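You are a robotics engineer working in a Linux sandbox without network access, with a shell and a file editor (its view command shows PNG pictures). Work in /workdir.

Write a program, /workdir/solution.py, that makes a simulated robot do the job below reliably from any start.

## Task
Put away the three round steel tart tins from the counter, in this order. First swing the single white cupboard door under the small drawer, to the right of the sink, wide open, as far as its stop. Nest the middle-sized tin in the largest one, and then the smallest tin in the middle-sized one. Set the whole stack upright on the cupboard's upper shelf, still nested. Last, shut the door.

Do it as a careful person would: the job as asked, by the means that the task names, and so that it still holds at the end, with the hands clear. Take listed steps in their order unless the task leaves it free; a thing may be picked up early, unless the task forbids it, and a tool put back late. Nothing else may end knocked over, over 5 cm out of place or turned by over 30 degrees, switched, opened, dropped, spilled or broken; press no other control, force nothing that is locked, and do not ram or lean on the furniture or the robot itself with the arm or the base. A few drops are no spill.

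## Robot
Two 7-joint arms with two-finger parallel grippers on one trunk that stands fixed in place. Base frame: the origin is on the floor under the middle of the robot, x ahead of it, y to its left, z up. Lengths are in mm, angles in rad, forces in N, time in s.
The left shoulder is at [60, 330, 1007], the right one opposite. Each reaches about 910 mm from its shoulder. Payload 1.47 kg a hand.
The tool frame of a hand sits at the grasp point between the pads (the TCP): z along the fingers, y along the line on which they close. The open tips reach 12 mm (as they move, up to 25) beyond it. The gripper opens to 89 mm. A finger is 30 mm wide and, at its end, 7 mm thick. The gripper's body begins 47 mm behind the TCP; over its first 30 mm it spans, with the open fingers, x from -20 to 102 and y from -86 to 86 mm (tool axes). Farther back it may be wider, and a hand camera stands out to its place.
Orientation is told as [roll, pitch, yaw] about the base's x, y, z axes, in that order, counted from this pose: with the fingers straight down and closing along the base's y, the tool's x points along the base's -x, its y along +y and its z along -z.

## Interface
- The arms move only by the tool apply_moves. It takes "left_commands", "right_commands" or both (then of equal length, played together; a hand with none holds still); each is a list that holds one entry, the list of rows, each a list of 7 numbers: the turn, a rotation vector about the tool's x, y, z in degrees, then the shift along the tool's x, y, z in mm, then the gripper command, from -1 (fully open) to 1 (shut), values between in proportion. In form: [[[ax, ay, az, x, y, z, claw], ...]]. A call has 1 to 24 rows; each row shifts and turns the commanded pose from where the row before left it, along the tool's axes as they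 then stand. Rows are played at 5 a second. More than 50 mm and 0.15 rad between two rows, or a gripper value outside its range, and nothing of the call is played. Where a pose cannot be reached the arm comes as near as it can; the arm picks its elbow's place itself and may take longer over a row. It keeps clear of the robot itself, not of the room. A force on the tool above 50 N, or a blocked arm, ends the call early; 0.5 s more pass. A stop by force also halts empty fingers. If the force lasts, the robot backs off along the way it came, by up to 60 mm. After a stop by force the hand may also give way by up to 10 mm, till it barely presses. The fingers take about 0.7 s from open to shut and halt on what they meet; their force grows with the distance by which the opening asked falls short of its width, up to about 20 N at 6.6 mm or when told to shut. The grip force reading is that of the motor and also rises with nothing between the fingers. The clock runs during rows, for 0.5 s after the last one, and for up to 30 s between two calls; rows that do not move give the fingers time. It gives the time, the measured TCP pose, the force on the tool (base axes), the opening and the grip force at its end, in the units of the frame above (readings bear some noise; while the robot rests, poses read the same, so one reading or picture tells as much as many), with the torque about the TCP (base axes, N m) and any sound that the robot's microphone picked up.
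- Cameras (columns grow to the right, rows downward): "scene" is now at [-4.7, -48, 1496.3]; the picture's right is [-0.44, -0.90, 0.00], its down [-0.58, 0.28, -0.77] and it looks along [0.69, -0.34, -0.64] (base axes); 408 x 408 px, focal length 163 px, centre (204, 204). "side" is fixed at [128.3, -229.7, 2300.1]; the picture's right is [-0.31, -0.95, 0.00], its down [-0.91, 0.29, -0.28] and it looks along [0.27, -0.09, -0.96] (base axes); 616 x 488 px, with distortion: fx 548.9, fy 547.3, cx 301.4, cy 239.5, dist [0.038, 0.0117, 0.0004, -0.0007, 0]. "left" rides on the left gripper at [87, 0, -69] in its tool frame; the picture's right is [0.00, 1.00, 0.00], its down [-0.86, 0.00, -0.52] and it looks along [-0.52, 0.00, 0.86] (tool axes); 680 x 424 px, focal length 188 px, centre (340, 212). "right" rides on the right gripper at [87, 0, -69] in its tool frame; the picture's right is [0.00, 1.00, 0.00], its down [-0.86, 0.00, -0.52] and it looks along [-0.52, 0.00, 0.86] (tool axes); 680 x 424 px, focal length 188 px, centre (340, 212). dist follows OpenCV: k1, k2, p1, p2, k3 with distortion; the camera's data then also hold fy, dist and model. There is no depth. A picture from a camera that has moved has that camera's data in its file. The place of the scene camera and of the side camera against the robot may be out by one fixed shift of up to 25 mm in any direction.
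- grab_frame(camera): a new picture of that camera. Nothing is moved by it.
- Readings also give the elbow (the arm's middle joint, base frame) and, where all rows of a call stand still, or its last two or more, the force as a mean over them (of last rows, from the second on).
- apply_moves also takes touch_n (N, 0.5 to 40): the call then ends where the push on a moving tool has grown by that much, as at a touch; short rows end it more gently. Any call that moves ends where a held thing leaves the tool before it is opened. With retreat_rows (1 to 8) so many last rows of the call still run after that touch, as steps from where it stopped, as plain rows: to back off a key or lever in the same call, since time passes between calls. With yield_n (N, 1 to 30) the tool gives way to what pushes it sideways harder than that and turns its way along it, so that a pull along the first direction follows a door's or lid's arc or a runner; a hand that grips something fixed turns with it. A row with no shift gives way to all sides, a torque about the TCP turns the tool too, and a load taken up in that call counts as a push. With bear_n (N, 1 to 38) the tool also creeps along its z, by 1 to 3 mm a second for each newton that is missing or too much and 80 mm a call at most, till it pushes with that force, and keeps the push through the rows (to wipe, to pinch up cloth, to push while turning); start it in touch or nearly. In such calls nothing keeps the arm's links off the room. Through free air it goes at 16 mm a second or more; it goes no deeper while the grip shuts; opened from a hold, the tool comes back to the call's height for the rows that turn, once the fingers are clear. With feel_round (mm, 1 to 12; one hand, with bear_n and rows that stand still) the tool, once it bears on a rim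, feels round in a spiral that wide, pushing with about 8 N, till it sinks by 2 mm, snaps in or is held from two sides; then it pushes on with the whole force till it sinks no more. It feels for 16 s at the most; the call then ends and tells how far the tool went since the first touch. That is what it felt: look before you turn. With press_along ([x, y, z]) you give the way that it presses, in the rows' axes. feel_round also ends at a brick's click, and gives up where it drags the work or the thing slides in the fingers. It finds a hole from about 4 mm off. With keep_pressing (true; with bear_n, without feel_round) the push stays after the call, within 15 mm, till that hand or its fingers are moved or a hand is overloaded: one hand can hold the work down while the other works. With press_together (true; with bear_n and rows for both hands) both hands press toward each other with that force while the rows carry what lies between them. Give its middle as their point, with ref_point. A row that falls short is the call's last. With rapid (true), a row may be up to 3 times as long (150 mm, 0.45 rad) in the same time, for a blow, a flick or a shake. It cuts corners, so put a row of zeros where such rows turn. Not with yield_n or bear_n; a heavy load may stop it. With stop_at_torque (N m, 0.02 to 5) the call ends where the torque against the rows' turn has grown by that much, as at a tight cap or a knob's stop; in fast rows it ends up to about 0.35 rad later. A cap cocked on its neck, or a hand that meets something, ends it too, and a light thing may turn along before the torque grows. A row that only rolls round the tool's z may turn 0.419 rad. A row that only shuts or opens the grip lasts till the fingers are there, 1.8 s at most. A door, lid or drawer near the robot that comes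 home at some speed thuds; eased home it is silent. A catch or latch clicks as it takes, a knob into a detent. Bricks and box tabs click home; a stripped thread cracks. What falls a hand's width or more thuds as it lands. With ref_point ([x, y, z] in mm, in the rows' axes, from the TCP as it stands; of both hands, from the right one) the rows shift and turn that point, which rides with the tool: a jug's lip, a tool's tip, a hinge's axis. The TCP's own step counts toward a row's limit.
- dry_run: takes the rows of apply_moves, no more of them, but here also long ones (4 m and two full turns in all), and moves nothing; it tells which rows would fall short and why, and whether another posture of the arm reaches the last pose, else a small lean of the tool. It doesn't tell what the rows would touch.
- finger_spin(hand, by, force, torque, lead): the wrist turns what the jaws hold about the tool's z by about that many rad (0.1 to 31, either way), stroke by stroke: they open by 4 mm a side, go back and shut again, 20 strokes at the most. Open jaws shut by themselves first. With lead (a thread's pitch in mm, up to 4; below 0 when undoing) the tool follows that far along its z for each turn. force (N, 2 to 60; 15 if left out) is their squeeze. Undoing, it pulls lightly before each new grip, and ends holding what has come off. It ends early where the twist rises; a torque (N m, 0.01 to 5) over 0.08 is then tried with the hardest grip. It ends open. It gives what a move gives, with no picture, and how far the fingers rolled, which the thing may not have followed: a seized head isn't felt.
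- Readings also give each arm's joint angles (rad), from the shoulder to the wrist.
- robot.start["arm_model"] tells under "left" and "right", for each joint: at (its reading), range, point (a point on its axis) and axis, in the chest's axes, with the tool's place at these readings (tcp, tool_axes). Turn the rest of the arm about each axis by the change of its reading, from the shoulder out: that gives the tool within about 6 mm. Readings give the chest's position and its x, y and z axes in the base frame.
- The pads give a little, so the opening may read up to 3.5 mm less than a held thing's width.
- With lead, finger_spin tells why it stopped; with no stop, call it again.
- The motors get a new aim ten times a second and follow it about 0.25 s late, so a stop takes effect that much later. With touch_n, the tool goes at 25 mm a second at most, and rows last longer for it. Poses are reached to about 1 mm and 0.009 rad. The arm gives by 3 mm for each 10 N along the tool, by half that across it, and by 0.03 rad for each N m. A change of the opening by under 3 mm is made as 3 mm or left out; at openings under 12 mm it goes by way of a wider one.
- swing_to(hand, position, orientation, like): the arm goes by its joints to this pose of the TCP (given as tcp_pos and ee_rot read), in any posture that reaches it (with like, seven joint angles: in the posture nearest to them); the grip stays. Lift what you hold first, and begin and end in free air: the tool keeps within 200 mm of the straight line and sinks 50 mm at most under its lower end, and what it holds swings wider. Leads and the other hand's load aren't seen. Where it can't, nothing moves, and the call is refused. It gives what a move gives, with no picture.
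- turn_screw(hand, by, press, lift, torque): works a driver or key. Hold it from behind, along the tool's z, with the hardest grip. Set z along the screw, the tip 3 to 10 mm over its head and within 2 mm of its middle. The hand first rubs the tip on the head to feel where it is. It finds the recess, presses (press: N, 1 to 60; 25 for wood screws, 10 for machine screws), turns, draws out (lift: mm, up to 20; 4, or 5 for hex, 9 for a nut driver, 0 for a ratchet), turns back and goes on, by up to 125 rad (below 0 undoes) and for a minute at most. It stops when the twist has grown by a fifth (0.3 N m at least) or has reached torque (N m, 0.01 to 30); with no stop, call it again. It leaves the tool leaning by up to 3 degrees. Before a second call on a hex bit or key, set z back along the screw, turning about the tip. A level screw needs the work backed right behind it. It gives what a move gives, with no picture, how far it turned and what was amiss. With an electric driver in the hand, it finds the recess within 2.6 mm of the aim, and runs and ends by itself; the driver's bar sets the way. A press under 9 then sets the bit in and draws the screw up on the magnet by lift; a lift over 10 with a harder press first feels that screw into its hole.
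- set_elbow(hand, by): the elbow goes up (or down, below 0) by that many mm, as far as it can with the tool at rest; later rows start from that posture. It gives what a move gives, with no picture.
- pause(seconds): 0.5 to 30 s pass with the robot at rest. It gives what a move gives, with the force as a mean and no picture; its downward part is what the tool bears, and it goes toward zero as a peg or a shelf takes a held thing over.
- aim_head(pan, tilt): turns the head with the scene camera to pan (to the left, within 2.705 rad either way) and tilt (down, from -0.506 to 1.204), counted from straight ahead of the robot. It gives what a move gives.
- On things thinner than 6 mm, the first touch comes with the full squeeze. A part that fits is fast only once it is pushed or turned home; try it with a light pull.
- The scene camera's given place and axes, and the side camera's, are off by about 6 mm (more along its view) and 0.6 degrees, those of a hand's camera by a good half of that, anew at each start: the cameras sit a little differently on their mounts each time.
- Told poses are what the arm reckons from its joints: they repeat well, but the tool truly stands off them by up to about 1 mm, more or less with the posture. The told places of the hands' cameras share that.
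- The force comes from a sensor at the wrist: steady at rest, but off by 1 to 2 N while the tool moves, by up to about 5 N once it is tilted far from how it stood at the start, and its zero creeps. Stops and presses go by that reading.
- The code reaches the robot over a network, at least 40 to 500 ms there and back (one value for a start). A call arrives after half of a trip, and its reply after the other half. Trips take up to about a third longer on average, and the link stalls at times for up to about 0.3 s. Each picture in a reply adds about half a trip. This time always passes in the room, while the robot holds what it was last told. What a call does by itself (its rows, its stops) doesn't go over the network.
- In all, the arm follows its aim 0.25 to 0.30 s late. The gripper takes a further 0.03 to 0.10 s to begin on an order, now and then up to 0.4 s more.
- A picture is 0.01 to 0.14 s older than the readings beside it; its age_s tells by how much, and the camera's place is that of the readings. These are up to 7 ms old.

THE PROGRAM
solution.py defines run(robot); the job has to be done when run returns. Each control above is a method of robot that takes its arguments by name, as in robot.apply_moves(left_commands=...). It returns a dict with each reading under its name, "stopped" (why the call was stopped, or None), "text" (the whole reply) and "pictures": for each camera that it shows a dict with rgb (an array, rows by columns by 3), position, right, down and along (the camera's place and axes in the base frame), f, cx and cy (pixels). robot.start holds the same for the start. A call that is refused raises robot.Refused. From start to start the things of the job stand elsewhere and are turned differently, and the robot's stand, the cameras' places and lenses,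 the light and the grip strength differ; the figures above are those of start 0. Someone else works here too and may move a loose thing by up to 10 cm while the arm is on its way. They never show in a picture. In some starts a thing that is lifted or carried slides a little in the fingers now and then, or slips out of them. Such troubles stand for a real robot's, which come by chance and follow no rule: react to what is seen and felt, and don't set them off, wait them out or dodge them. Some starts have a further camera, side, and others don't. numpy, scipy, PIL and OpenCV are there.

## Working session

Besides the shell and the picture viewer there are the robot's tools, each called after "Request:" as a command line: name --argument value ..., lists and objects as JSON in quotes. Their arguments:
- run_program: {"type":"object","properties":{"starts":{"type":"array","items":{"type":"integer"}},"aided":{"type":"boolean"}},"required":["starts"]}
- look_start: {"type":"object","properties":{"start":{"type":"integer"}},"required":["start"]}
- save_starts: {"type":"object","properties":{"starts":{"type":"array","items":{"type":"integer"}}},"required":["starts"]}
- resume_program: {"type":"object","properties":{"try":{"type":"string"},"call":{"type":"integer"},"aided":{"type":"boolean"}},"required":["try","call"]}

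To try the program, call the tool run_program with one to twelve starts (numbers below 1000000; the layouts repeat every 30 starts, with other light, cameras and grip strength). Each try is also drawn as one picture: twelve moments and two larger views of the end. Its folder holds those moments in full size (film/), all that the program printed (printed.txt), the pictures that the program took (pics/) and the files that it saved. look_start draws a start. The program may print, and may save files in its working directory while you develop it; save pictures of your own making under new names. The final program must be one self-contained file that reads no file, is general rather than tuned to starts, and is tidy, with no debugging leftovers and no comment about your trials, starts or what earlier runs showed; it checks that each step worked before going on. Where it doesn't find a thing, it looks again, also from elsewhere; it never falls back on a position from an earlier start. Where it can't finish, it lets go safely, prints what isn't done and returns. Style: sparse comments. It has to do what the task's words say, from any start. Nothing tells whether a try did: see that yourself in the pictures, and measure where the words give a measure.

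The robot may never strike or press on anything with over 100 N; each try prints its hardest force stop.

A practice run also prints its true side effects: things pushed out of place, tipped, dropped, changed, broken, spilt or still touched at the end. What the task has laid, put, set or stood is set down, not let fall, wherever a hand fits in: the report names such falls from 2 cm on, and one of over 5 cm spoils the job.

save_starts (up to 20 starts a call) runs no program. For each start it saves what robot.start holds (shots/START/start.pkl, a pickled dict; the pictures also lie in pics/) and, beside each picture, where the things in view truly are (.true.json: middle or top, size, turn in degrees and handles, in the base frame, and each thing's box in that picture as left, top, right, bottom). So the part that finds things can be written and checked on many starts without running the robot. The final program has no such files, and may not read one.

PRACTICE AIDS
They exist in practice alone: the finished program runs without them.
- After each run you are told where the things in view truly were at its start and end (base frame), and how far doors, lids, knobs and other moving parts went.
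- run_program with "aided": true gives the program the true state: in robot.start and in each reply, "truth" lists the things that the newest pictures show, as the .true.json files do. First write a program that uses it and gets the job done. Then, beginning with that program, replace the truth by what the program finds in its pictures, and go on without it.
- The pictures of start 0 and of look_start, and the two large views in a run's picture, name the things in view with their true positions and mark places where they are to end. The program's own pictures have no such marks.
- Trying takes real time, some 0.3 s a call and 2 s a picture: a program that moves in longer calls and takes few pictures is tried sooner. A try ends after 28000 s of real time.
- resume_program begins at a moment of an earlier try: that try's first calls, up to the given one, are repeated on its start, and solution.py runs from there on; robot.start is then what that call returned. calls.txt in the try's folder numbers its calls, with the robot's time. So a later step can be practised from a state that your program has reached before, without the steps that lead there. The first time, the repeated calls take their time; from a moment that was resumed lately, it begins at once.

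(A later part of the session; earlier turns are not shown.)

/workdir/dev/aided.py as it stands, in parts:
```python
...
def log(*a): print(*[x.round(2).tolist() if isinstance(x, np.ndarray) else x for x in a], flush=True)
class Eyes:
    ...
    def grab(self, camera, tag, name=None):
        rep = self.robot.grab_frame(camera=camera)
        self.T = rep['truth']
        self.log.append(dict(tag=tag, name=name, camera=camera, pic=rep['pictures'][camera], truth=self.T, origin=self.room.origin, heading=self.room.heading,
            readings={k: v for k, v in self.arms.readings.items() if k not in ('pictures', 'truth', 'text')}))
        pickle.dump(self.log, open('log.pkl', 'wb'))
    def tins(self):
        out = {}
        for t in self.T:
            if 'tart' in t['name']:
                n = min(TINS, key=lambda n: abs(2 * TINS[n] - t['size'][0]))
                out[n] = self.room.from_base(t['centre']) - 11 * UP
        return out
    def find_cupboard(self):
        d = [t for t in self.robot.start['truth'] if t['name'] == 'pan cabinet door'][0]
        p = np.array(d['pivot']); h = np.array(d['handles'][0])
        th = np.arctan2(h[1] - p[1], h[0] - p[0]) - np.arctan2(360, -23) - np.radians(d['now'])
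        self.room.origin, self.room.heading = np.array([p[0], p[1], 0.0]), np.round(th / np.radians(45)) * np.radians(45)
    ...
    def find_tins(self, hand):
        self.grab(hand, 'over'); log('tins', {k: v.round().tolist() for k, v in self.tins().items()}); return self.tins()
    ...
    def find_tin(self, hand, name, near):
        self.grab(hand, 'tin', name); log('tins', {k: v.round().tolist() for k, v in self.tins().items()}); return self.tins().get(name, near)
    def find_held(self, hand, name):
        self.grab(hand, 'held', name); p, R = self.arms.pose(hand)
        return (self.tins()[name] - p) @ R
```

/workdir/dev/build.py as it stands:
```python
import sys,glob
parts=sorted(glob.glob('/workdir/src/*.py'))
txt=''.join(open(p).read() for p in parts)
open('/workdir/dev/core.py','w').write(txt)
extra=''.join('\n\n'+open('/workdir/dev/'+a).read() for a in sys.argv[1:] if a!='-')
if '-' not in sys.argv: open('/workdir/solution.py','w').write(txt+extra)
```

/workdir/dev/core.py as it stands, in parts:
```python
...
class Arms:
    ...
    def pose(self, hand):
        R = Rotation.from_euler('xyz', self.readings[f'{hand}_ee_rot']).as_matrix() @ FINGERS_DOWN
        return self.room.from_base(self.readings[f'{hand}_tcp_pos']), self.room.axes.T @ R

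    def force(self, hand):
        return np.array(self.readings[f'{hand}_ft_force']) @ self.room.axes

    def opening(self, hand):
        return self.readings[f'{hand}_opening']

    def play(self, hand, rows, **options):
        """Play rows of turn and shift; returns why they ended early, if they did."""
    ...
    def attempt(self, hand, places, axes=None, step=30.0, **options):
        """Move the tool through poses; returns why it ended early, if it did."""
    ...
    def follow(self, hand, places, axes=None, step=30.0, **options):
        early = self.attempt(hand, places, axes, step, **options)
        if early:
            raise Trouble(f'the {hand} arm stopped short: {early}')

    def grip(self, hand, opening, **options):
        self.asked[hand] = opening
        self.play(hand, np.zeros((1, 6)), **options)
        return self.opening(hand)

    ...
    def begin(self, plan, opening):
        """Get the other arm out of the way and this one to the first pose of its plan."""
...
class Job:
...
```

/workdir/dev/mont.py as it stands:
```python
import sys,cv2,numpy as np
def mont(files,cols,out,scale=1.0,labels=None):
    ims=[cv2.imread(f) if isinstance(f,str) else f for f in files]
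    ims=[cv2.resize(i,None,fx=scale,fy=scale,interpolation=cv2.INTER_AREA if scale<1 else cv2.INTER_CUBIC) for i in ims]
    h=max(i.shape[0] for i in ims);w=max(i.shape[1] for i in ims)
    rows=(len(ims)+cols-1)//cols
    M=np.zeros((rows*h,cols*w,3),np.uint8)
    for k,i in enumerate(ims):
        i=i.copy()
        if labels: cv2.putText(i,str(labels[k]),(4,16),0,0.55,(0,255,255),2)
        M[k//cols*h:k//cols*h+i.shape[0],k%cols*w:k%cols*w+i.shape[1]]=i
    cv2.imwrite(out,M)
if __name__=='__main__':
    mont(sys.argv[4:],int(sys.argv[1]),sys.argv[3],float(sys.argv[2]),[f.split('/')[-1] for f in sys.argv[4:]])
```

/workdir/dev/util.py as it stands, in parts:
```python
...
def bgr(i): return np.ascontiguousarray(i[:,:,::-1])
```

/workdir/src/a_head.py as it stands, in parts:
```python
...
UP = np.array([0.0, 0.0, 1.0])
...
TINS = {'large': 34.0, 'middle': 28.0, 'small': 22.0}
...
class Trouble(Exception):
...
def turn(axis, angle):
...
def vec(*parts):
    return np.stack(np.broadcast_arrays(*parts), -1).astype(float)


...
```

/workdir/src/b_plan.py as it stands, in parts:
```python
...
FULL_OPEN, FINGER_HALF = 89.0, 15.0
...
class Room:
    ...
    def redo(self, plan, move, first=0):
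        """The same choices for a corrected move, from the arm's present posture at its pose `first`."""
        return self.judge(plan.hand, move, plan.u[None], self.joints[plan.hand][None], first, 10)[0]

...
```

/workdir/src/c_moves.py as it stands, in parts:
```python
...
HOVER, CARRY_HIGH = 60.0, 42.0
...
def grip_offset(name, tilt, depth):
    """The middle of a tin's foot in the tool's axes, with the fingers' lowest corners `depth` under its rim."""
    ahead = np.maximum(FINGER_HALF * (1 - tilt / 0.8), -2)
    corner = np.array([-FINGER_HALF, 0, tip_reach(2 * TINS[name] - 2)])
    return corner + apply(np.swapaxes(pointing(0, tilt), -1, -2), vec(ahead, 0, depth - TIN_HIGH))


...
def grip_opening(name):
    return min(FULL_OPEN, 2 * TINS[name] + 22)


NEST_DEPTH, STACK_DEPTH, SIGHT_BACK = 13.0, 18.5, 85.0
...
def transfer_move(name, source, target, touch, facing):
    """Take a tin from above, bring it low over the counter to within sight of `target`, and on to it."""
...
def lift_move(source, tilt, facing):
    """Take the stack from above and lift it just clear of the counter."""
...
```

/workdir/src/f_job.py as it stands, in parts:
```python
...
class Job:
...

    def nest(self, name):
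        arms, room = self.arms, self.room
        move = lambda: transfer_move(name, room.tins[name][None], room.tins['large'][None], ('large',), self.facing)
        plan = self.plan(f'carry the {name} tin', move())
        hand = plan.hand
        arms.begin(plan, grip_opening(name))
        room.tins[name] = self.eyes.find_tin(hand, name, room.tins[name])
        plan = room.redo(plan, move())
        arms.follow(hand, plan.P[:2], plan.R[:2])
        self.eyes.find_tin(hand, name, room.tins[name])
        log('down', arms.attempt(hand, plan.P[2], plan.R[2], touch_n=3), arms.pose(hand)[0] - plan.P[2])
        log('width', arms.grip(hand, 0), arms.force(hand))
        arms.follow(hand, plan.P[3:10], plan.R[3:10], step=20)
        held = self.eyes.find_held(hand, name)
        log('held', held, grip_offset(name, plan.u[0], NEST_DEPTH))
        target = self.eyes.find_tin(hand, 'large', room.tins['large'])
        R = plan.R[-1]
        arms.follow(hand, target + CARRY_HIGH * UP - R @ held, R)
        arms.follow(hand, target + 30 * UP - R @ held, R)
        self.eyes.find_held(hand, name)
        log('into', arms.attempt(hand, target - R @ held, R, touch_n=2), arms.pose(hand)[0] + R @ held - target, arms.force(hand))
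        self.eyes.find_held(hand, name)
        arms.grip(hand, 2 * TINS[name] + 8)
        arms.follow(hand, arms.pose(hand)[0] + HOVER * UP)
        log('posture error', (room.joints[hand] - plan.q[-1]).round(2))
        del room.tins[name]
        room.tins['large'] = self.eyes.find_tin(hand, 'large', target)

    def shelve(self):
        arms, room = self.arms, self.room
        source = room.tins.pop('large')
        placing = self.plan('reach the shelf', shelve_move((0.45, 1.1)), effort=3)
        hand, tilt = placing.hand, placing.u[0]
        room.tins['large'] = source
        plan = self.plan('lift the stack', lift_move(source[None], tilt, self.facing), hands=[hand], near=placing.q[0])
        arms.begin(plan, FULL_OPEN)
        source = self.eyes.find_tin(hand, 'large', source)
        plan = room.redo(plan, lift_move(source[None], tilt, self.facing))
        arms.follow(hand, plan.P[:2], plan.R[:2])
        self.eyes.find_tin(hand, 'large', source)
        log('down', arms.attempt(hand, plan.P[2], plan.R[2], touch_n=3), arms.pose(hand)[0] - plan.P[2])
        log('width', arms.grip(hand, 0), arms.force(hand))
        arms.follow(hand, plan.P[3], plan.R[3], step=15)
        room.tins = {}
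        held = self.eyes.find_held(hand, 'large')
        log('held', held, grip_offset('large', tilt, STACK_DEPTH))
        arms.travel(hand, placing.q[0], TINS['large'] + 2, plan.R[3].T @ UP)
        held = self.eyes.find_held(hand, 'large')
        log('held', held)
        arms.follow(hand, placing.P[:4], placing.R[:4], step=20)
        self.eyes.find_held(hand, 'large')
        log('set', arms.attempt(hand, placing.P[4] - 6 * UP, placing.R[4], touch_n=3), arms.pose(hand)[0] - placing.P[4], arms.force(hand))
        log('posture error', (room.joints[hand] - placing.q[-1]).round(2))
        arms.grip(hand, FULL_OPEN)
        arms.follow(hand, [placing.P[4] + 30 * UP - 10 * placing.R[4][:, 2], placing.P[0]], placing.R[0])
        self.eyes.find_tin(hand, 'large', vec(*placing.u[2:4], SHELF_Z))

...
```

Request:
run_program --starts '[6]' --aided true

```text
start 6: the program ran to its end; ended at 85 s after 57 calls; force stops 0; side effects: none; picture: runs/008_start6/film.png
truly, at the start (base frame, mm): pan cabinet door middle [608.0, -64.0, 413.0], turned to 0.0 degrees (shut 0.0, open 105.0); tart mold middle [719.0, 49.0, 926.0], turned 129.0 degrees; tart mold middle [761.0, -219.0, 926.0], turned 59.0 degrees; tart mold middle [824.0, 33.0, 926.0], turned 61.0 degrees
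truly, at the end (base frame, mm): pan cabinet door middle [410.0, -300.0, 413.0], turned to 105.0 degrees (shut 0.0, open 105.0); tart mold middle [666.0, 11.0, 926.0], turned 128.0 degrees; tart mold middle [761.0, -219.0, 926.0], turned 59.0 degrees; tart mold middle [824.0, 33.0, 926.0], turned 61.0 degrees
truly, parts that move: pan cabinet door turns from 0 (shut) to 105 (open) degrees: 0 at the start, 0 to 105 on the way, 105 at the end; cutlery drawer slides from 0 (shut) to 359 (open) mm: 0 at the start, 0 to 0 on the way, 0 at the end; right sink cabinet door turns from 0 (shut) to 105 (open) degrees: 0 at the start, 0 to 0 on the way, 0 at the end
plan look over the counter left cost 0.1 slack 90 [29.94, 60.0, 30.0, 0.5]
tins {'middle': [119.0, 307.0, 915.0], 'large': [161.0, 39.0, 915.0], 'small': [224.0, 291.0, 915.0]}
plan reach the knob left cost 2.7 slack 5 [0.87, 0.76, 0.77]
approach None [0.15, 0.58, 0.08]
knob width 31.2 [-3.4, -0.6, -2.5]
pull 1.8413242355684296 [-2.0, -2.1, -2.6] 31.2
pull 3.6826484711368592 [-3.0, -3.5, -2.3] 31.2
pull 7.3652969422737185 [-2.4, -3.8, -2.4] 31.2
pull 22.095890826821154 [-2.1, -2.6, -1.5] 31.2
pull 44.19178165364231 [0.0, -2.5, -0.9] 31.2
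posture error [0.0, -0.01, -0.01, 0.02, 0.01, -0.01, 0.0]
shove left cost 1.1 slack 13 [353.5, 652.49, 0.74, -0.51, 3.27, -0.07, 1.21, 0.05]
door [44.0]
shoved [5.1, 0.8, 1.6] posture error [-0.07, -0.04, 0.05, 0.06, -0.09, 0.02, -0.06]
home stopped in row 9 (left hand): the force on the tool changed by as much as was asked; the commanded pose now lies on the row's line, as far along as the tool got [4.6, 2.4, 2.4] -0.08405234025473414
door [105.0]
plan carry the middle tin right cost 0.4 slack 23 [0.47, 0.67, 0.01]
tins {'middle': [119.0, 307.0, 915.0], 'large': [161.0, 39.0, 915.0], 'small': [224.0, 291.0, 915.0]}
tins {'middle': [72.0, 273.0, 915.0], 'large': [161.0, 39.0, 915.0], 'small': [224.0, 291.0, 915.0]}
down None [-0.35, -0.08, -0.68]
width 0.0 [0.2, -0.2, -0.1]
held [107.32, -237.53, 140.16] [-13.51, 0.0, 32.81]
tins {'middle': [66.0, 269.0, 915.0], 'large': [161.0, 39.0, 915.0], 'small': [224.0, 291.0, 915.0]}
Stopped: the right arm stopped short: right hand out of reach, approached as far as the arm can. Not done: nest the middle-sized tin, nest the smallest tin, set the stack on the shelf, shut the door, clear the hands.
```

```bash
cd /workdir && ls runs/008_start6/pics/*.png && ./py dev/mont.py 2 1 view/m.png $(ls runs/008_start6/pics/*left.png | sed -n '2,4p;6p') $(ls runs/008_start6/pics/*right.png | sed -n '2,3p')
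```

```text
runs/008_start6/pics/000_left.png
runs/008_start6/pics/000_right.png
runs/008_start6/pics/000_scene.png
runs/008_start6/pics/000_side.png
runs/008_start6/pics/009_scene.png
runs/008_start6/pics/010_left.png
runs/008_start6/pics/018_left.png
runs/008_start6/pics/021_left.png
runs/008_start6/pics/042_left.png
runs/008_start6/pics/050_left.png
runs/008_start6/pics/060_right.png
runs/008_start6/pics/063_right.png
runs/008_start6/pics/068_right.png
runs/008_start6/pics/069_right.png
```

View /workdir/view/m.png

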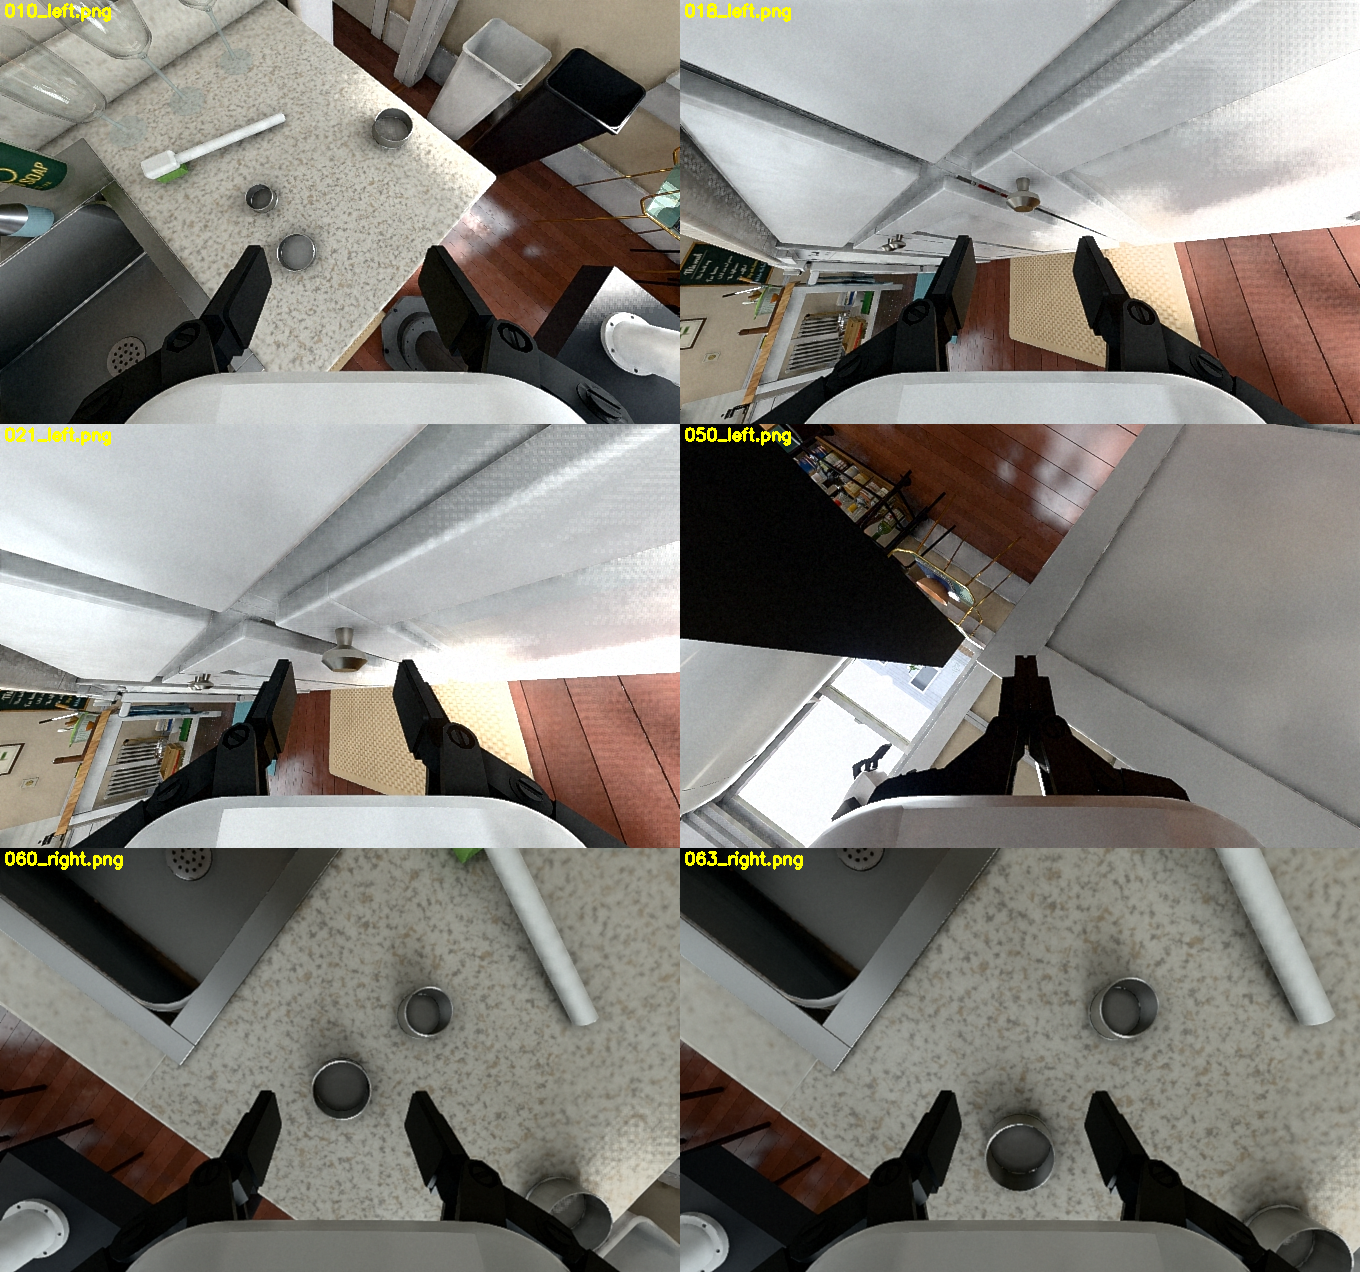

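```bash
cd /workdir && python3 - <<'E'
p='/workdir/src/f_job.py'; s=open(p).read()
a=s.index('    def nest(self'); b=s.index("        arms.follow(hand, plan.P[3:10]")
s=s[:a]+'''    def look(self, hand, name):
        """Note where the tins in view stand; returns how far the named one is from where it was thought to be."""
        before = self.room.tins[name]
        seen = self.eyes.find_tins(hand)
        self.room.tins.update({n: foot for n, foot in seen.items() if n in self.room.tins})
        return np.linalg.norm(self.room.tins[name] - before)

    def take(self, name, move, opening, **options):
        """Grip a tin from above, following it if it has been moved. The plan's third pose is the grip."""
        arms, room, plan = self.arms, self.room, None
        for _ in range(8):
            if plan is None or plan.slack < -3:
                plan = self.plan(f'take the {name} tin', move(), **options)
                arms.begin(plan, opening)
            hand = plan.hand
            for k, tolerance in enumerate((15, 6, 4)):
                if arms.attempt(hand, plan.P[k], plan.R[k], **({'touch_n': 3} if k == 2 else {})):
                    break
                shift = self.look(hand, name)
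                plan = room.redo(plan, move(), k)
                if shift > tolerance:
                    break
            else:
                width = arms.grip(hand, 0)
                log('width', width, arms.force(hand))
                if abs(width - 2 * TINS[name] + 4) < 5:
                    return plan
                arms.grip(hand, opening)
            arms.follow(hand, vec(*arms.pose(hand)[0][:2], plan.P[0, 2]))
        raise Trouble(f'the {name} tin could not be gripped')

    def nest(self, name):
        arms, room = self.arms, self.room
        plan = self.take(name, lambda: transfer_move(name, room.tins[name][None], room.tins['large'][None], ('large',), self.facing),
                         grip_opening(name))
        hand = plan.hand
'''+s[b:]
a=s.index("        plan = self.plan('lift the stack'"); b=s.index("        arms.follow(hand, plan.P[3], plan.R[3], step=15)")
s=s[:a]+'''        plan = self.take('large', lambda: lift_move(room.tins['large'][None], tilt, self.facing), FULL_OPEN,
                         hands=[hand], near=placing.q[0])
'''+s[b:]
open(p,'w').write(s)
E
./py dev/build.py aided.py
```

```text
(no output)
```

Request:
run_program --starts '[6]' --aided true

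```text
start 6: the program ran to its end; ended at 189 s after 136 calls; force stops 0; side effects: none; picture: runs/009_start6/film.png
truly, at the start (base frame, mm): pan cabinet door middle [608.0, -64.0, 413.0], turned to 0.0 degrees (shut 0.0, open 105.0); tart mold middle [719.0, 49.0, 926.0], turned 129.0 degrees; tart mold middle [761.0, -219.0, 926.0], turned 59.0 degrees; tart mold middle [824.0, 33.0, 926.0], turned 61.0 degrees
truly, at the end (base frame, mm): pan cabinet door middle [608.0, -64.0, 413.0], turned to 0.0 degrees (shut 0.0, open 105.0); tart mold middle [716.0, -128.0, 435.0], turned 97.0 degrees; tart mold middle [716.0, -128.0, 431.0], turned 33.0 degrees; tart mold middle [718.0, -128.0, 439.0], turned -5.0 degrees
truly, parts that move: pan cabinet door turns from 0 (shut) to 105 (open) degrees: 0 at the start, 0 to 105 on the way, 0 at the end; cutlery drawer slides from 0 (shut) to 359 (open) mm: 0 at the start, 0 to 0 on the way, 0 at the end; right sink cabinet door turns from 0 (shut) to 105 (open) degrees: 0 at the start, 0 to 0 on the way, 0 at the end; left sink cabinet door turns from 0 (shut) to 105 (open) degrees: 0 at the start, 0 to 0 on the way, 0 at the end
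ar along as the tool got [0.43, 0.12, 20.5] [0.0, 0.0, -0.3]
posture error [0.03, -0.01, -0.02, -0.06, 0.03, 0.06, -0.01]
tins {'middle': [161.0, 39.0, 930.0], 'large': [161.0, 40.0, 915.0], 'small': [224.0, 291.0, 915.0]}
plan take the small tin right cost 0.8 slack 21 [0.72, 0.22, -0.9]
tins {'middle': [161.0, 39.0, 930.0], 'large': [161.0, 40.0, 915.0], 'small': [224.0, 291.0, 915.0]}
tins {'middle': [161.0, 39.0, 930.0], 'large': [161.0, 40.0, 915.0], 'small': [224.0, 291.0, 915.0]}
tins {'middle': [161.0, 39.0, 930.0], 'large': [161.0, 40.0, 915.0], 'small': [224.0, 291.0, 915.0]}
width 44.0 [0.1, 0.2, -0.1]
held [-19.77, 0.44, 31.6] [-19.75, 0.0, 31.48]
tins {'middle': [161.0, 39.0, 930.0], 'large': [161.0, 40.0, 915.0], 'small': [95.0, 92.0, 958.0]}
into stopped in row 1 (right hand): the force on the tool changed by as much as was asked; the commanded pose now lies on the row's line, as far along as the tool got [0.1, 0.28, 16.89] [0.0, -0.1, 0.4]
posture error [-0.0, -0.0, 0.01, -0.04, 0.01, 0.04, -0.03]
tins {'middle': [161.0, 40.0, 919.0], 'large': [161.0, 40.0, 915.0], 'small': [161.0, 39.0, 923.0]}
plan reach the shelf right cost 0.4 slack 26 [0.74, 0.18, 109.17, 129.55, 87.36, 40.63, 40.62]
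plan take the large tin right cost 1.1 slack 18 [0.26]
tins {'middle': [161.0, 40.0, 919.0], 'large': [161.0, 40.0, 915.0], 'small': [161.0, 39.0, 923.0]}
tins {'middle': [161.0, 40.0, 919.0], 'large': [161.0, 40.0, 915.0], 'small': [161.0, 39.0, 923.0]}
tins {'middle': [161.0, 40.0, 919.0], 'large': [161.0, 40.0, 915.0], 'small': [161.0, 39.0, 923.0]}
width 68.0 [0.4, 0.0, -0.4]
held [-15.63, 0.17, 23.76] [-16.59, 0.0, 22.78]
held [-13.63, -0.5, 29.46]
set stopped in row 1 (right hand): the force on the tool changed by as much as was asked; the commanded pose now lies on the row's line, as far along as the tool got [-0.11, -0.19, 3.3] [0.2, 0.0, -0.4]
posture error [-0.01, -0.02, 0.01, 0.02, -0.01, -0.01, -0.01]
tins {'middle': [116.0, 130.0, 424.0], 'large': [116.0, 130.0, 420.0], 'small': [118.0, 130.0, 428.0]}
shove right cost 1.1 slack 19 [299.01, 640.61, 1.26, 0.67, 2.53, -0.26, 1.37, 0.61]
door [105.0]
shoved [0.1, 0.5, 0.0] posture error [-0.06, -0.0, -0.01, 0.05, -0.09, -0.02, 0.0]
home stopped in row 10 (right hand): the force on the tool changed by as much as was asked; the commanded pose now lies on the row's line, as far along as the tool got [0.0, 0.0, -0.3] 0.2003853140096331
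door [0.0]
The tins are nested on the shelf and the door is shut.
```

```bash
cd /workdir && head -32 runs/009_start6/printed.txt | cut -c1-250; cat > dev/showlog.py <<'E'
import sys,pickle
from util import *
run=sys.argv[1]; L=pickle.load(open(f'runs/{run}/log.pkl','rb'))
if len(sys.argv)==2:
    for i,e in enumerate(L): print(i,e['tag'],e['name'],e['camera'],e['readings']['time_s'])
else:
    cols=int(sys.argv[2]); sc=float(sys.argv[3]); x0,y0,x1,y1=map(int,sys.argv[4].split(','))
    idx=list(map(int,sys.argv[5:]))
    mont([bgr(L[i]['pic']['rgb'][y0:y1,x0:x1]) for i in idx],cols,'view/m.png',sc,[f"{i} {L[i]['tag']}" for i in idx])
E
./py dev/showlog.py 009_start6 | tr '\n' ';'; cat dev/mont.py
```

```text
plan look over the counter left cost 0.1 slack 90 [29.94, 60.0, 30.0, 0.5]
tins {'middle': [119.0, 307.0, 915.0], 'large': [161.0, 39.0, 915.0], 'small': [224.0, 291.0, 915.0]}
plan reach the knob left cost 2.7 slack 5 [0.87, 0.76, 0.77]
approach None [0.15, 0.08, 0.08]
knob width 31.2 [-3.7, -0.7, -2.7]
pull 1.8413242355684296 [-1.7, -2.4, -2.6] 31.2
pull 3.6826484711368592 [-2.8, -1.6, -2.5] 31.2
pull 7.3652969422737185 [-3.4, -0.8, -2.2] 31.2
pull 22.095890826821154 [-4.0, 1.0, -1.3] 31.2
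pull 44.19178165364231 [-1.7, 0.1, -0.7] 31.2
posture error [-0.01, -0.02, -0.0, 0.03, 0.0, -0.02, 0.01]
shove left cost 1.1 slack 13 [353.5, 652.49, 0.74, -0.51, 3.27, -0.07, 1.21, 0.05]
door [44.0]
shoved [5.0, 0.6, 1.6] posture error [-0.07, -0.04, 0.05, 0.05, -0.1, 0.03, -0.04]
home stopped in row 10 (left hand): the force on the tool changed by as much as was asked; the commanded pose now lies on the row's line, as far along as the tool got [5.0, 1.5, 1.5] -0.02550424522112876
door [105.0]
plan take the middle tin right cost 0.4 slack 23 [0.47, 0.69, -0.01]
tins {'middle': [119.0, 307.0, 915.0], 'large': [161.0, 39.0, 915.0], 'small': [224.0, 291.0, 915.0]}
tins {'middle': [119.0, 307.0, 915.0], 'large': [161.0, 39.0, 915.0], 'small': [224.0, 291.0, 915.0]}
tins {'middle': [119.0, 307.0, 915.0], 'large': [161.0, 39.0, 915.0], 'small': [224.0, 291.0, 915.0]}
width 56.0 [0.0, 0.0, 0.3]
held [-14.1, 0.03, 32.88] [-13.55, 0.0, 32.8]
tins {'middle': [94.0, -15.0, 956.0], 'large': [161.0, 39.0, 915.0], 'small': [224.0, 291.0, 915.0]}
into stopped in row 1 (right hand): the force on the tool changed by as much as was asked; the commanded pose now lies on the row's line, as far along as the tool got [0.43, 0.12, 20.5] [0.0, 0.0, -0.3]
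posture error [0.03, -0.01, -0.02, -0.06, 0.03, 0.06, -0.01]
tins {'middle': [161.0, 39.0, 930.0], 'large': [161.0, 40.0, 915.0], 'small': [224.0, 291.0, 915.0]}
plan take the small tin right cost 0.8 slack 21 [0.72, 0.22, -0.9]
tins {'middle': [161.0, 39.0, 930.0], 'large': [161.0, 40.0, 915.0], 'small': [224.0, 291.0, 915.0]}
tins {'middle': [161.0, 39.0, 930.0], 'large': [161.0, 40.0, 915.0], 'small': [224.0, 291.0, 915.0]}
tins {'middle': [161.0, 39.0, 930.0], 'large': [161.0, 40.0, 915.0], 'small': [224.0, 291.0, 915.0]}
width 44.0 [0.1, 0.2, -0.1]
held [-19.77, 0.44, 31.6] [-19.75, 0.0, 31.48]
0 parked None scene 10.8;1 over None left 10.8;2 knob None left 22.2;3 knob None left 24.3;4 door None left 50.9;5 door None left 63.2;6 over None right 78.9;7 over None right 80.0;8 over None right 81.9;9 held middle right 88.7;10 tin large right 88.7;11 held middle right 90.9;12 held middle right 92.3;13 tin large right 94.5;14 over None right 101.6;15 over None right 102.7;16 over None right 104.7;17 held small right 109.9;18 tin large right 109.9;19 held small right 112.4;20 held small right 114.0;21 tin large right 116.1;22 over None right 124.3;23 over None right 125.3;24 over None right 127.4;25 held large right 130.4;26 held large right 143.4;27 held large right 145.6;28 tin large right 150.2;29 door None right 165.6;30 door None right 181.9;import sys,cv2,numpy as np
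def mont(files,cols,out,scale=1.0,labels=None):
    ims=[cv2.imread(f) if isinstance(f,str) else f for f in files]
    ims=[cv2.resize(i,None,fx=scale,fy=scale,interpolation=cv2.INTER_AREA if scale<1 else cv2.INTER_CUBIC) for i in ims]
    h=max(i.shape[0] for i in ims);w=max(i.shape[1] for i in ims)
    rows=(len(ims)+cols-1)//cols
    M=np.zeros((rows*h,cols*w,3),np.uint8)
    for k,i in enumerate(ims):
        i=i.copy()
        if labels: cv2.putText(i,str(labels[k]),(4,16),0,0.55,(0,255,255),2)
        M[k//cols*h:k//cols*h+i.shape[0],k%cols*w:k%cols*w+i.shape[1]]=i
    cv2.imwrite(out,M)
if __name__=='__main__':
    mont(sys.argv[4:],int(sys.argv[1]),sys.argv[3],float(sys.argv[2]),[f.split('/')[-1] for f in sys.argv[4:]])
```

```bash
cd /workdir && ./py dev/showlog.py 009_start6 4 1.7 240,110,440,310 8 9 11 12 13 19 20 21 24 25 26 28
```

```text
(no output)
```

View /workdir/view/m.png

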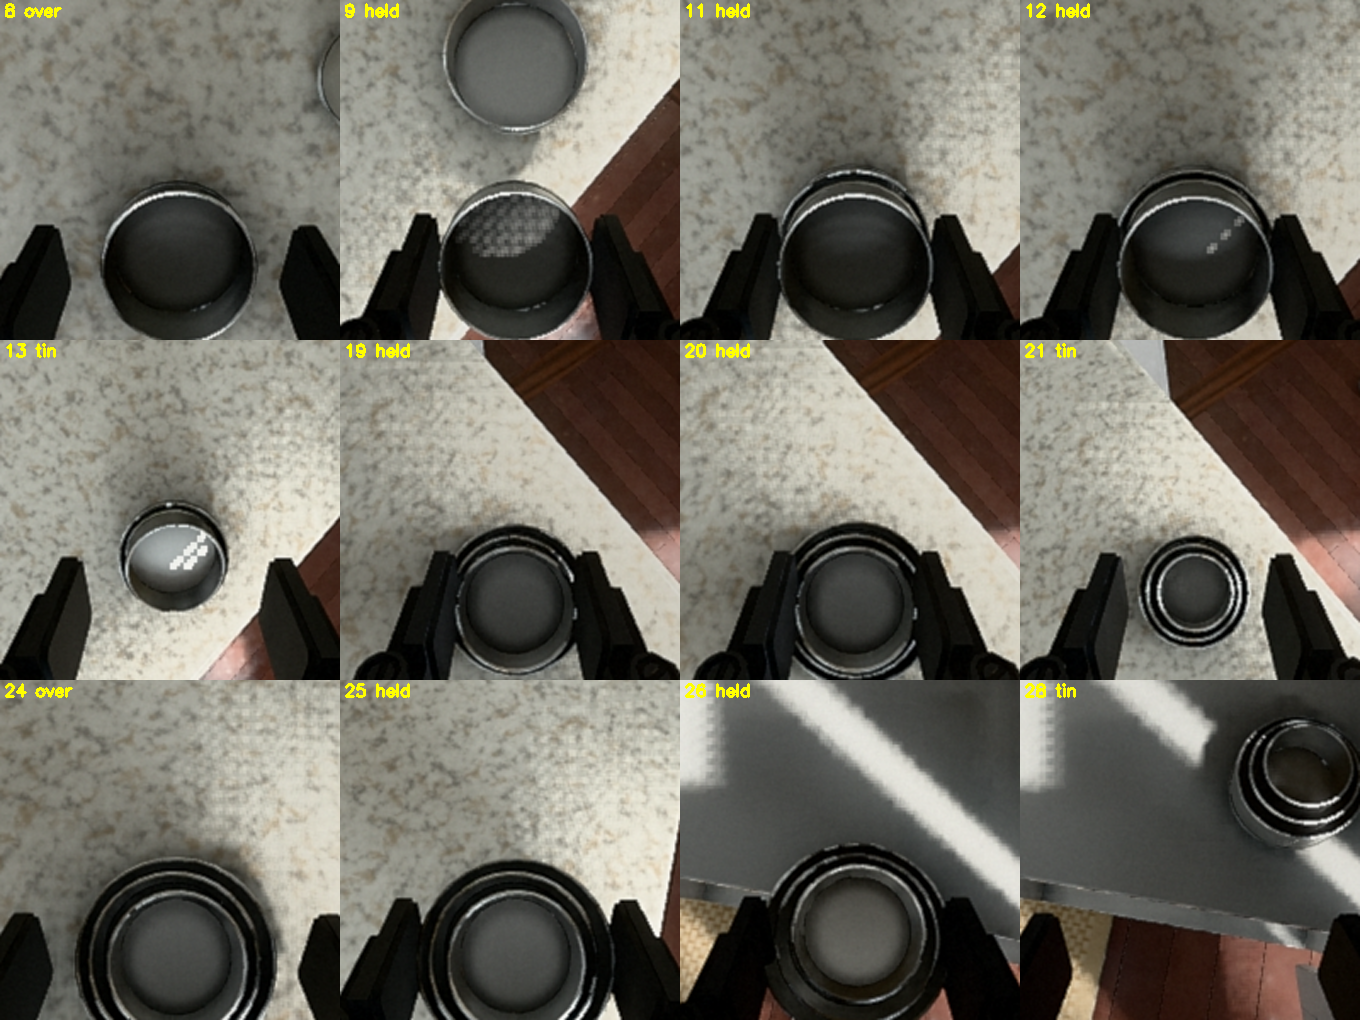

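```bash
cd /workdir && cat > dev/tinlog.py <<'E'
import sys,pickle
from util import *
L=pickle.load(open(f'runs/{sys.argv[1]}/log.pkl','rb'))
for i,e in enumerate(L):
    if e['tag'] in ('held','tin'):
        h=e['camera']; r=e['readings']
        print(i,e['tag'],r[h+'_tcp_pos'],r[h+'_ee_rot'],r[h+'_opening'],[(t['size'],t['centre'],t['tilt'],t['foot_top_z']) for t in e['truth'] if 'tart' in t['name']])
E
./py dev/tinlog.py 009_start6 | sed 's/\.0\b//g'
```

```text
9 held [692.1, -274.4, 991.7] [0.002, 0.471, -2.464] 56 [([56, 56, 22], [694, -273, 967], 0, [956, 978]), ([68, 68, 22], [761, -219, 926], 0, [915, 937]), ([44, 44, 22], [824, 33, 926], 0, [915, 937])]
10 tin [692.1, -274.4, 991.7] [0.002, 0.471, -2.464] 56 [([56, 56, 22], [694, -273, 967], 0, [956, 978]), ([68, 68, 22], [761, -219, 926], 0, [915, 937]), ([44, 44, 22], [824, 33, 926], 0, [915, 937])]
11 held [759.1, -220.7, 980] [-0.004, 0.469, -2.464] 56 [([56, 56, 22], [761, -219, 955], 2, [943, 967]), ([68, 68, 22], [761, -219, 926], 0, [915, 937]), ([44, 44, 22], [824, 33, 926], 0, [915, 937])]
12 held [759.6, -220.3, 971.2] [-0.004, 0.468, -2.464] 55.7 [([56, 56, 22], [762, -219, 947], 6, [933, 961]), ([68, 68, 22], [761, -219, 926], 0, [915, 937]), ([44, 44, 22], [824, 33, 926], 0, [915, 937])]
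13 tin [759.1, -220.2, 1031.7] [-0.004, 0.469, -2.464] 64 [([56, 56, 22], [761, -219, 941], 14, [921, 961]), ([68, 68, 22], [761, -218, 926], 0, [915, 937]), ([44, 44, 22], [824, 33, 926], 0, [915, 937])]
17 held [690.6, -162, 994.8] [-0.002, 0.719, 2.468] 44 [([56, 56, 22], [761, -219, 941], 14, [921, 961]), ([68, 68, 22], [761, -218, 926], 0, [915, 937]), ([44, 44, 22], [695, -166, 969], 0, [958, 980])]
18 tin [690.6, -162, 994.8] [-0.002, 0.719, 2.468] 44 [([56, 56, 22], [761, -219, 941], 14, [921, 961]), ([68, 68, 22], [761, -218, 926], 0, [915, 937]), ([44, 44, 22], [695, -166, 969], 0, [958, 980])]
19 held [756.4, -213.8, 981.8] [0.003, 0.718, 2.468] 44 [([56, 56, 22], [762, -217, 930], 0, [919, 941]), ([68, 68, 22], [761, -218, 926], 0, [915, 937]), ([44, 44, 22], [761, -217, 956], 1, [945, 967])]
20 held [756.8, -213.7, 968.7] [0.003, 0.718, 2.468] 44 [([56, 56, 22], [761, -218, 930], 0, [919, 941]), ([68, 68, 22], [761, -218, 926], 0, [915, 937]), ([44, 44, 22], [761, -217, 944], 1, [932, 955])]
21 tin [756.7, -213.5, 1028.9] [0.001, 0.715, 2.466] 52 [([56, 56, 22], [761, -218, 930], 0, [919, 941]), ([68, 68, 22], [761, -218, 926], 0, [915, 937]), ([44, 44, 22], [761, -219, 934], 0, [923, 945])]
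25 held [758.7, -218.8, 977.1] [0.007, 0.736, -2.88] 68 [([56, 56, 22], [762, -217, 964], 1, [952, 975]), ([68, 68, 22], [763, -218, 960], 1, [948, 971]), ([44, 44, 22], [762, -218, 968], 1, [957, 979])]
26 held [619.3, -88.3, 488.9] [-0.002, 0.745, -2.965] 62.7 [([56, 56, 22], [630, -87, 473], 2, [461, 485]), ([68, 68, 22], [629, -86, 469], 2, [457, 482]), ([44, 44, 22], [632, -87, 477], 2, [466, 489])]
27 held [706.2, -129.2, 462.5] [-0.002, 0.747, -2.965] 62.7 [([56, 56, 22], [717, -128, 447], 1, [435, 459]), ([68, 68, 22], [716, -127, 443], 1, [431, 455]), ([44, 44, 22], [718, -128, 451], 1, [439, 462])]
28 tin [618.4, -88, 488.8] [0.004, 0.745, -2.967] 88.8 [([56, 56, 22], [716, -128, 435], 0, [424, 446]), ([68, 68, 22], [716, -128, 431], 0, [420, 442]), ([44, 44, 22], [718, -128, 439], 0, [428, 450])]
```

```bash
cd /workdir && cat > dev/x1.py <<'E'
def run(robot):
    job = Job(robot); arms, room, eyes = job.arms, job.room, job.eyes
    job.find_cupboard()
    tilt = 0.75
    plan = job.plan('x', lift_move(room.tins['large'][None], tilt, job.facing)); hand = plan.hand
    arms.begin(plan, FULL_OPEN)
    R = plan.R[0]; fw = R[:, 2] * [1, 1, 0]; fw /= np.linalg.norm(fw)
    for ahead, up in ((0, 0), (4, 0), (8, 0), (11, 0), (14, 0), (-8, 0), (-14, 0), (0, 8), (0, 13), (5, 8)):
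        eyes.grab(hand, 'x'); foot = eyes.tins()['large']
        P = foot - R @ grip_offset('large', np.array(tilt), STACK_DEPTH) - ahead * fw + up * UP
        arms.follow(hand, P + 25 * UP, R); arms.follow(hand, P, R, step=10)
        w = arms.grip(hand, 0); robot.pause(seconds=1.0); arms.follow(hand, P + 10 * UP, step=5); w2 = arms.opening(hand)
        arms.play(hand, np.zeros((10, 6)))
        eyes.grab(hand, 'x')
        log(ahead, up, w, w2, arms.opening(hand), arms.readings[hand + '_gripper_force'], (eyes.tins()['large'] - foot) @ fw, (eyes.tins()['large'] - foot)[2], [t['tilt'] for t in eyes.T if 'tart' in t['name']])
        arms.follow(hand, P, step=5); arms.grip(hand, FULL_OPEN); arms.follow(hand, P + 25 * UP, R)
E
./py dev/build.py aided.py x1.py
```

```text
(no output)
```

Request:
run_program --starts '[0]' --aided true

```text
start 0: the program ran to its end; ended at 171 s after 119 calls; force stops 0; side effects: none; picture: runs/010_start0/film.png
truly, at the start (base frame, mm): pan cabinet door middle [558.0, -414.0, 413.0], turned to 0.0 degrees (shut 0.0, open 105.0); tart mold middle [802.0, -577.0, 926.0], turned -162.0 degrees; tart mold middle [721.0, -256.0, 926.0], turned 44.0 degrees; tart mold middle [599.0, -354.0, 926.0], turned -112.0 degrees
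truly, at the end (base frame, mm): pan cabinet door middle [558.0, -414.0, 413.0], turned to 0.0 degrees (shut 0.0, open 105.0); tart mold middle [802.0, -577.0, 926.0], turned -162.0 degrees; tart mold middle [726.0, -257.0, 926.0], turned 35.0 degrees; tart mold middle [599.0, -354.0, 926.0], turned -112.0 degrees; dish brush middle [900.0, -331.0, 930.0], turned 75.0 degrees; cutlery drawer middle [736.0, -412.0, 778.0], slid to 0.0 (shut 0.0, open 359.0); wine glass middle [1030.0, -340.0, 1015.0], turned -90.0 degrees; goblet middle [1050.0, -225.0, 985.0], turned -90.0 degrees; pot brush middle [1000.0, -35.0, 988.0], turned -90.0 degrees; hand soap bottle middle [1052.0, -95.0, 1002.0], turned -115.0 degrees; wine glass middle [1040.0, -465.0, 1015.0], turned -90.0 degrees; hand soap pump middle [1042.0, -91.0, 1115.0], slid to -0.0 (shut 0.0, open 14.0); cold tap middle [1050.0, 35.0, 986.0], turned to 0.0 degrees (shut 0.0, open 80.0)
truly, parts that move: pan cabinet door turns from 0 (shut) to 105 (open) degrees: 0 at the start, 0 to 0 on the way, 0 at the end; dishwasher start button slides from 0 (shut) to 3 (open) mm: -0 at the start, -0 to -0 on the way, -0 at the end; dishwasher quick wash button slides from 0 (shut) to 3 (open) mm: -0 at the start, -0 to -0 on the way, -0 at the end; cutlery drawer slides from 0 (shut) to 359 (open) mm: 0 at the start, 0 to 0 on the way, 0 at the end; hand soap pump slides from 0 (shut) to 14 (open) mm: -0 at the start, -0 to -0 on the way, -0 at the end; cold tap turns from 0 (shut) to 80 (open) degrees: 0 at the start, 0 to 0 on the way, 0 at the end
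plan look over the counter right cost 0.1 slack 51 [16.8, 60.0, 30.0, 0.5]
tins {'middle': [252.0, 31.0, 915.0], 'large': [171.0, 352.0, 915.0], 'small': [49.0, 254.0, 915.0]}
plan x right cost 0.5 slack 18 [0.22]
0 0 66.7 66.7 66.7 19.4 0.7633860037352731 9.0 [0, 0, 0]
4 0 66.1 66.1 66.1 19.7 -0.2135468257021192 9.0 [0, 0, 0]
8 0 66.1 66.1 66.1 19.6 -0.2135468257021192 11.0 [0, 0, 0]
11 0 62.9 62.9 62.9 19.6 2.9307984883121767 9.0 [0, 1, 0]
14 0 63.2 63.2 63.2 19.9 0.0 10.0 [0, 0, 0]
-8 0 62.9 62.9 62.9 19.6 -1.1904796551395114 5.0 [0, 0, 0]
-14 0 63.2 63.2 63.2 19.3 0.0 9.0 [0, 0, 0]
0 8 62.9 62.9 62.9 19.8 -0.2135468257021192 10.0 [0, 0, 0]
0 13 62.9 62.9 62.9 19.9 0.7633860037352731 9.0 [0, 0, 0]
5 8 62.9 62.9 62.9 19.9 -0.2135468257021192 11.0 [0, 0, 0]
```

```bash
cd /workdir && cat > dev/x2.py <<'E'
def run(robot):
    job = Job(robot); arms, room, eyes = job.arms, job.room, job.eyes
    job.find_cupboard()
    def T(n): return [t for t in eyes.T if 'tart' in t['name'] and abs(t['size'][0] - 2 * TINS[n]) < 3][0]
    for name, outer in (('middle', 'large'), ('small', 'middle')):
        plan = job.take(name, lambda: transfer_move(name, room.tins[name][None], room.tins['large'][None], ('large',), job.facing), grip_opening(name))
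        hand = plan.hand
        arms.follow(hand, plan.P[3:10], plan.R[3:10], step=20)
        held = eyes.find_held(hand, name); target = eyes.tins()[outer]
        R = plan.R[-1]
        rel = (T(outer)['yaw'] - T(name)['yaw'] + 22.5) % 45 - 22.5
        R = turn(2, np.radians(rel)) @ R
        arms.follow(hand, target + 38 * UP - R @ held, R)
        log('into', arms.attempt(hand, target + 14.5 * UP - R @ held, R, touch_n=2), arms.pose(hand)[0] + R @ held - target)
        for tw in (0, 6, 12, 17, 22):
            Rt = turn(2, np.radians(tw) * -np.sign(rel)) @ R
            ys = []
            for s in (1, -1, 1, -1):
                arms.follow(hand, target + 14.5 * UP - Rt @ held + s * (6 + 0.37 * len(ys)) * Rt[:, 1], Rt, step=2)
                eyes.grab(hand, 'x'); p, Rm = arms.pose(hand)
                ys.append((p + Rm @ held - eyes.tins()[outer]) @ Rt[:, 1])
            log(name, 'rel yaw', (T(outer)['yaw'] - T(name)['yaw'] + 22.5) % 45 - 22.5, 'tilt', T(name)['tilt'], np.array(ys), 'c', (ys[0] - ys[1] + ys[2] - ys[3]) / 4, arms.opening(hand))
        arms.grip(hand, 2 * TINS[name] + 8)
        arms.follow(hand, arms.pose(hand)[0] + HOVER * UP)
        del room.tins[name]
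        room.tins['large'] = eyes.find_tin(hand, 'large', target)
E
./py dev/build.py aided.py x2.py
```

```text
(no output)
```

Request:
run_program --starts '[0]' --aided true

```text
start 0: the program crashed; ended at 115 s after 78 calls; force stops 0; side effects: cookie cutter is still touched; picture: runs/011_start0/film.png
truly, at the start (base frame, mm): pan cabinet door middle [558.0, -414.0, 413.0], turned to 0.0 degrees (shut 0.0, open 105.0); tart mold middle [802.0, -577.0, 926.0], turned -162.0 degrees; tart mold middle [721.0, -256.0, 926.0], turned 44.0 degrees; tart mold middle [599.0, -354.0, 926.0], turned -112.0 degrees
truly, at the end (base frame, mm): pan cabinet door middle [558.0, -414.0, 413.0], turned to 0.0 degrees (shut 0.0, open 105.0); tart mold middle [722.0, -255.0, 930.0], turned -158.0 degrees; tart mold middle [722.0, -255.0, 926.0], turned 66.0 degrees; tart mold middle [718.0, -247.0, 967.0], turned -111.0 degrees; dish brush middle [900.0, -331.0, 930.0], turned 75.0 degrees; cutlery drawer middle [736.0, -412.0, 778.0], slid to 0.0 (shut 0.0, open 359.0); wine glass middle [1030.0, -340.0, 1015.0], turned -90.0 degrees; goblet middle [1050.0, -225.0, 985.0], turned -90.0 degrees; pot brush middle [1000.0, -35.0, 988.0], turned -90.0 degrees; hand soap bottle middle [1052.0, -95.0, 1002.0], turned -115.0 degrees; hand soap pump middle [1042.0, -91.0, 1115.0], slid to -0.0 (shut 0.0, open 14.0); wine glass middle [1040.0, -465.0, 1015.0], turned -90.0 degrees; cold tap middle [1050.0, 35.0, 986.0], turned to 0.0 degrees (shut 0.0, open 80.0)
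truly, parts that move: pan cabinet door turns from 0 (shut) to 105 (open) degrees: 0 at the start, 0 to 0 on the way, 0 at the end; dishwasher start button slides from 0 (shut) to 3 (open) mm: -0 at the start, -0 to -0 on the way, -0 at the end; dishwasher quick wash button slides from 0 (shut) to 3 (open) mm: -0 at the start, -0 to -0 on the way, -0 at the end; cutlery drawer slides from 0 (shut) to 359 (open) mm: 0 at the start, 0 to 0 on the way, 0 at the end; hand soap pump slides from 0 (shut) to 14 (open) mm: -0 at the start, -0 to -0 on the way, -0 at the end; cold tap turns from 0 (shut) to 80 (open) degrees: 0 at the start, 0 to 0 on the way, 0 at the end; faucet spout turns from -70 (shut) to 70 (open) degrees: 0 at the start, 0 to 0 on the way, 0 at the end
plan look over the counter right cost 0.1 slack 51 [16.8, 60.0, 30.0, 0.5]
tins {'middle': [252.0, 31.0, 915.0], 'large': [171.0, 352.0, 915.0], 'small': [49.0, 254.0, 915.0]}
plan take the middle tin right cost 0.3 slack 23 [0.52, -0.58, -0.14]
tins {'middle': [252.0, 31.0, 915.0], 'large': [171.0, 352.0, 915.0], 'small': [49.0, 254.0, 915.0]}
tins {'middle': [252.0, 31.0, 915.0], 'large': [171.0, 352.0, 915.0], 'small': [49.0, 254.0, 915.0]}
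tins {'middle': [252.0, 31.0, 915.0], 'large': [171.0, 352.0, 915.0], 'small': [49.0, 254.0, 915.0]}
width 55.7 [-0.3, 0.4, -0.5]
into stopped in row 1 (right hand): the force on the tool changed by as much as was asked; the commanded pose now lies on the row's line, as far along as the tool got [-0.64, 1.32, 15.9]
middle rel yaw 0.0 tilt 1 [0.64, 0.39, -0.02, 0.2] c 0.007415959458305817 55.1
middle rel yaw 1.0 tilt 0 [0.35, 0.63, 0.13, 0.65] c -0.19959785888572207 55.1
middle rel yaw 1.0 tilt 1 [0.37, 1.09, 0.46, 0.19] c -0.11314467222102825 55.1
middle rel yaw 1.0 tilt 1 [0.09, 0.52, 0.75, 0.81] c -0.12407655394884634 55.1
middle rel yaw 1.0 tilt 1 [0.05, 0.78, 0.55, 0.89] c -0.26588232727168004 55.1
tins {'middle': [172.0, 353.0, 919.0], 'large': [172.0, 353.0, 915.0], 'small': [49.0, 254.0, 915.0]}
plan take the small tin right cost 0.2 slack 22 [0.44, -1.48, 0.13]
tins {'middle': [172.0, 353.0, 919.0], 'large': [172.0, 353.0, 915.0], 'small': [49.0, 254.0, 915.0]}
tins {'middle': [172.0, 353.0, 919.0], 'large': [172.0, 353.0, 915.0], 'small': [49.0, 254.0, 915.0]}
tins {'middle': [172.0, 353.0, 919.0], 'large': [172.0, 353.0, 915.0], 'small': [49.0, 254.0, 915.0]}
width 40.9 [0.0, -0.2, -0.3]
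Traceback (most recent call last):
  File "solution.py", line 865, in run
    arms.follow(hand, target + 38 * UP - R @ held, R)
    ~~~~~~~~~~~^^^^^^^^^^^^^^^^^^^^^^^^^^^^^^^^^^^^^^
  File "solution.py", line 576, in follow
    raise Trouble(f'the {hand} arm stopped short: {early}')
<run_path>.Trouble: the right arm stopped short: right hand out of reach, approached as far as the arm can
```

```bash
cd /workdir && python3 - <<'E'
p='/workdir/dev/x2.py'; s=open(p).read()
s="NEST_DEPTH = 8.0\n"+s.replace("14.5 * UP","15 * UP").replace("(('middle', 'large'), ('small', 'middle'))","(('middle', 'large'),)").replace("R = plan.R[-1]\n","R = plan.R[-1]; log(held, grip_offset(name, plan.u[0], NEST_DEPTH))\n")
s=s.replace("        arms.grip(hand, 2","        log('deep', arms.attempt(hand, target - Rt @ held, Rt, touch_n=2), arms.pose(hand)[0] + Rt @ held - target, arms.force(hand))\n        arms.grip(hand, 2")
open(p,'w').write(s)
E
./py dev/build.py aided.py x2.py
```

```text
(no output)
```

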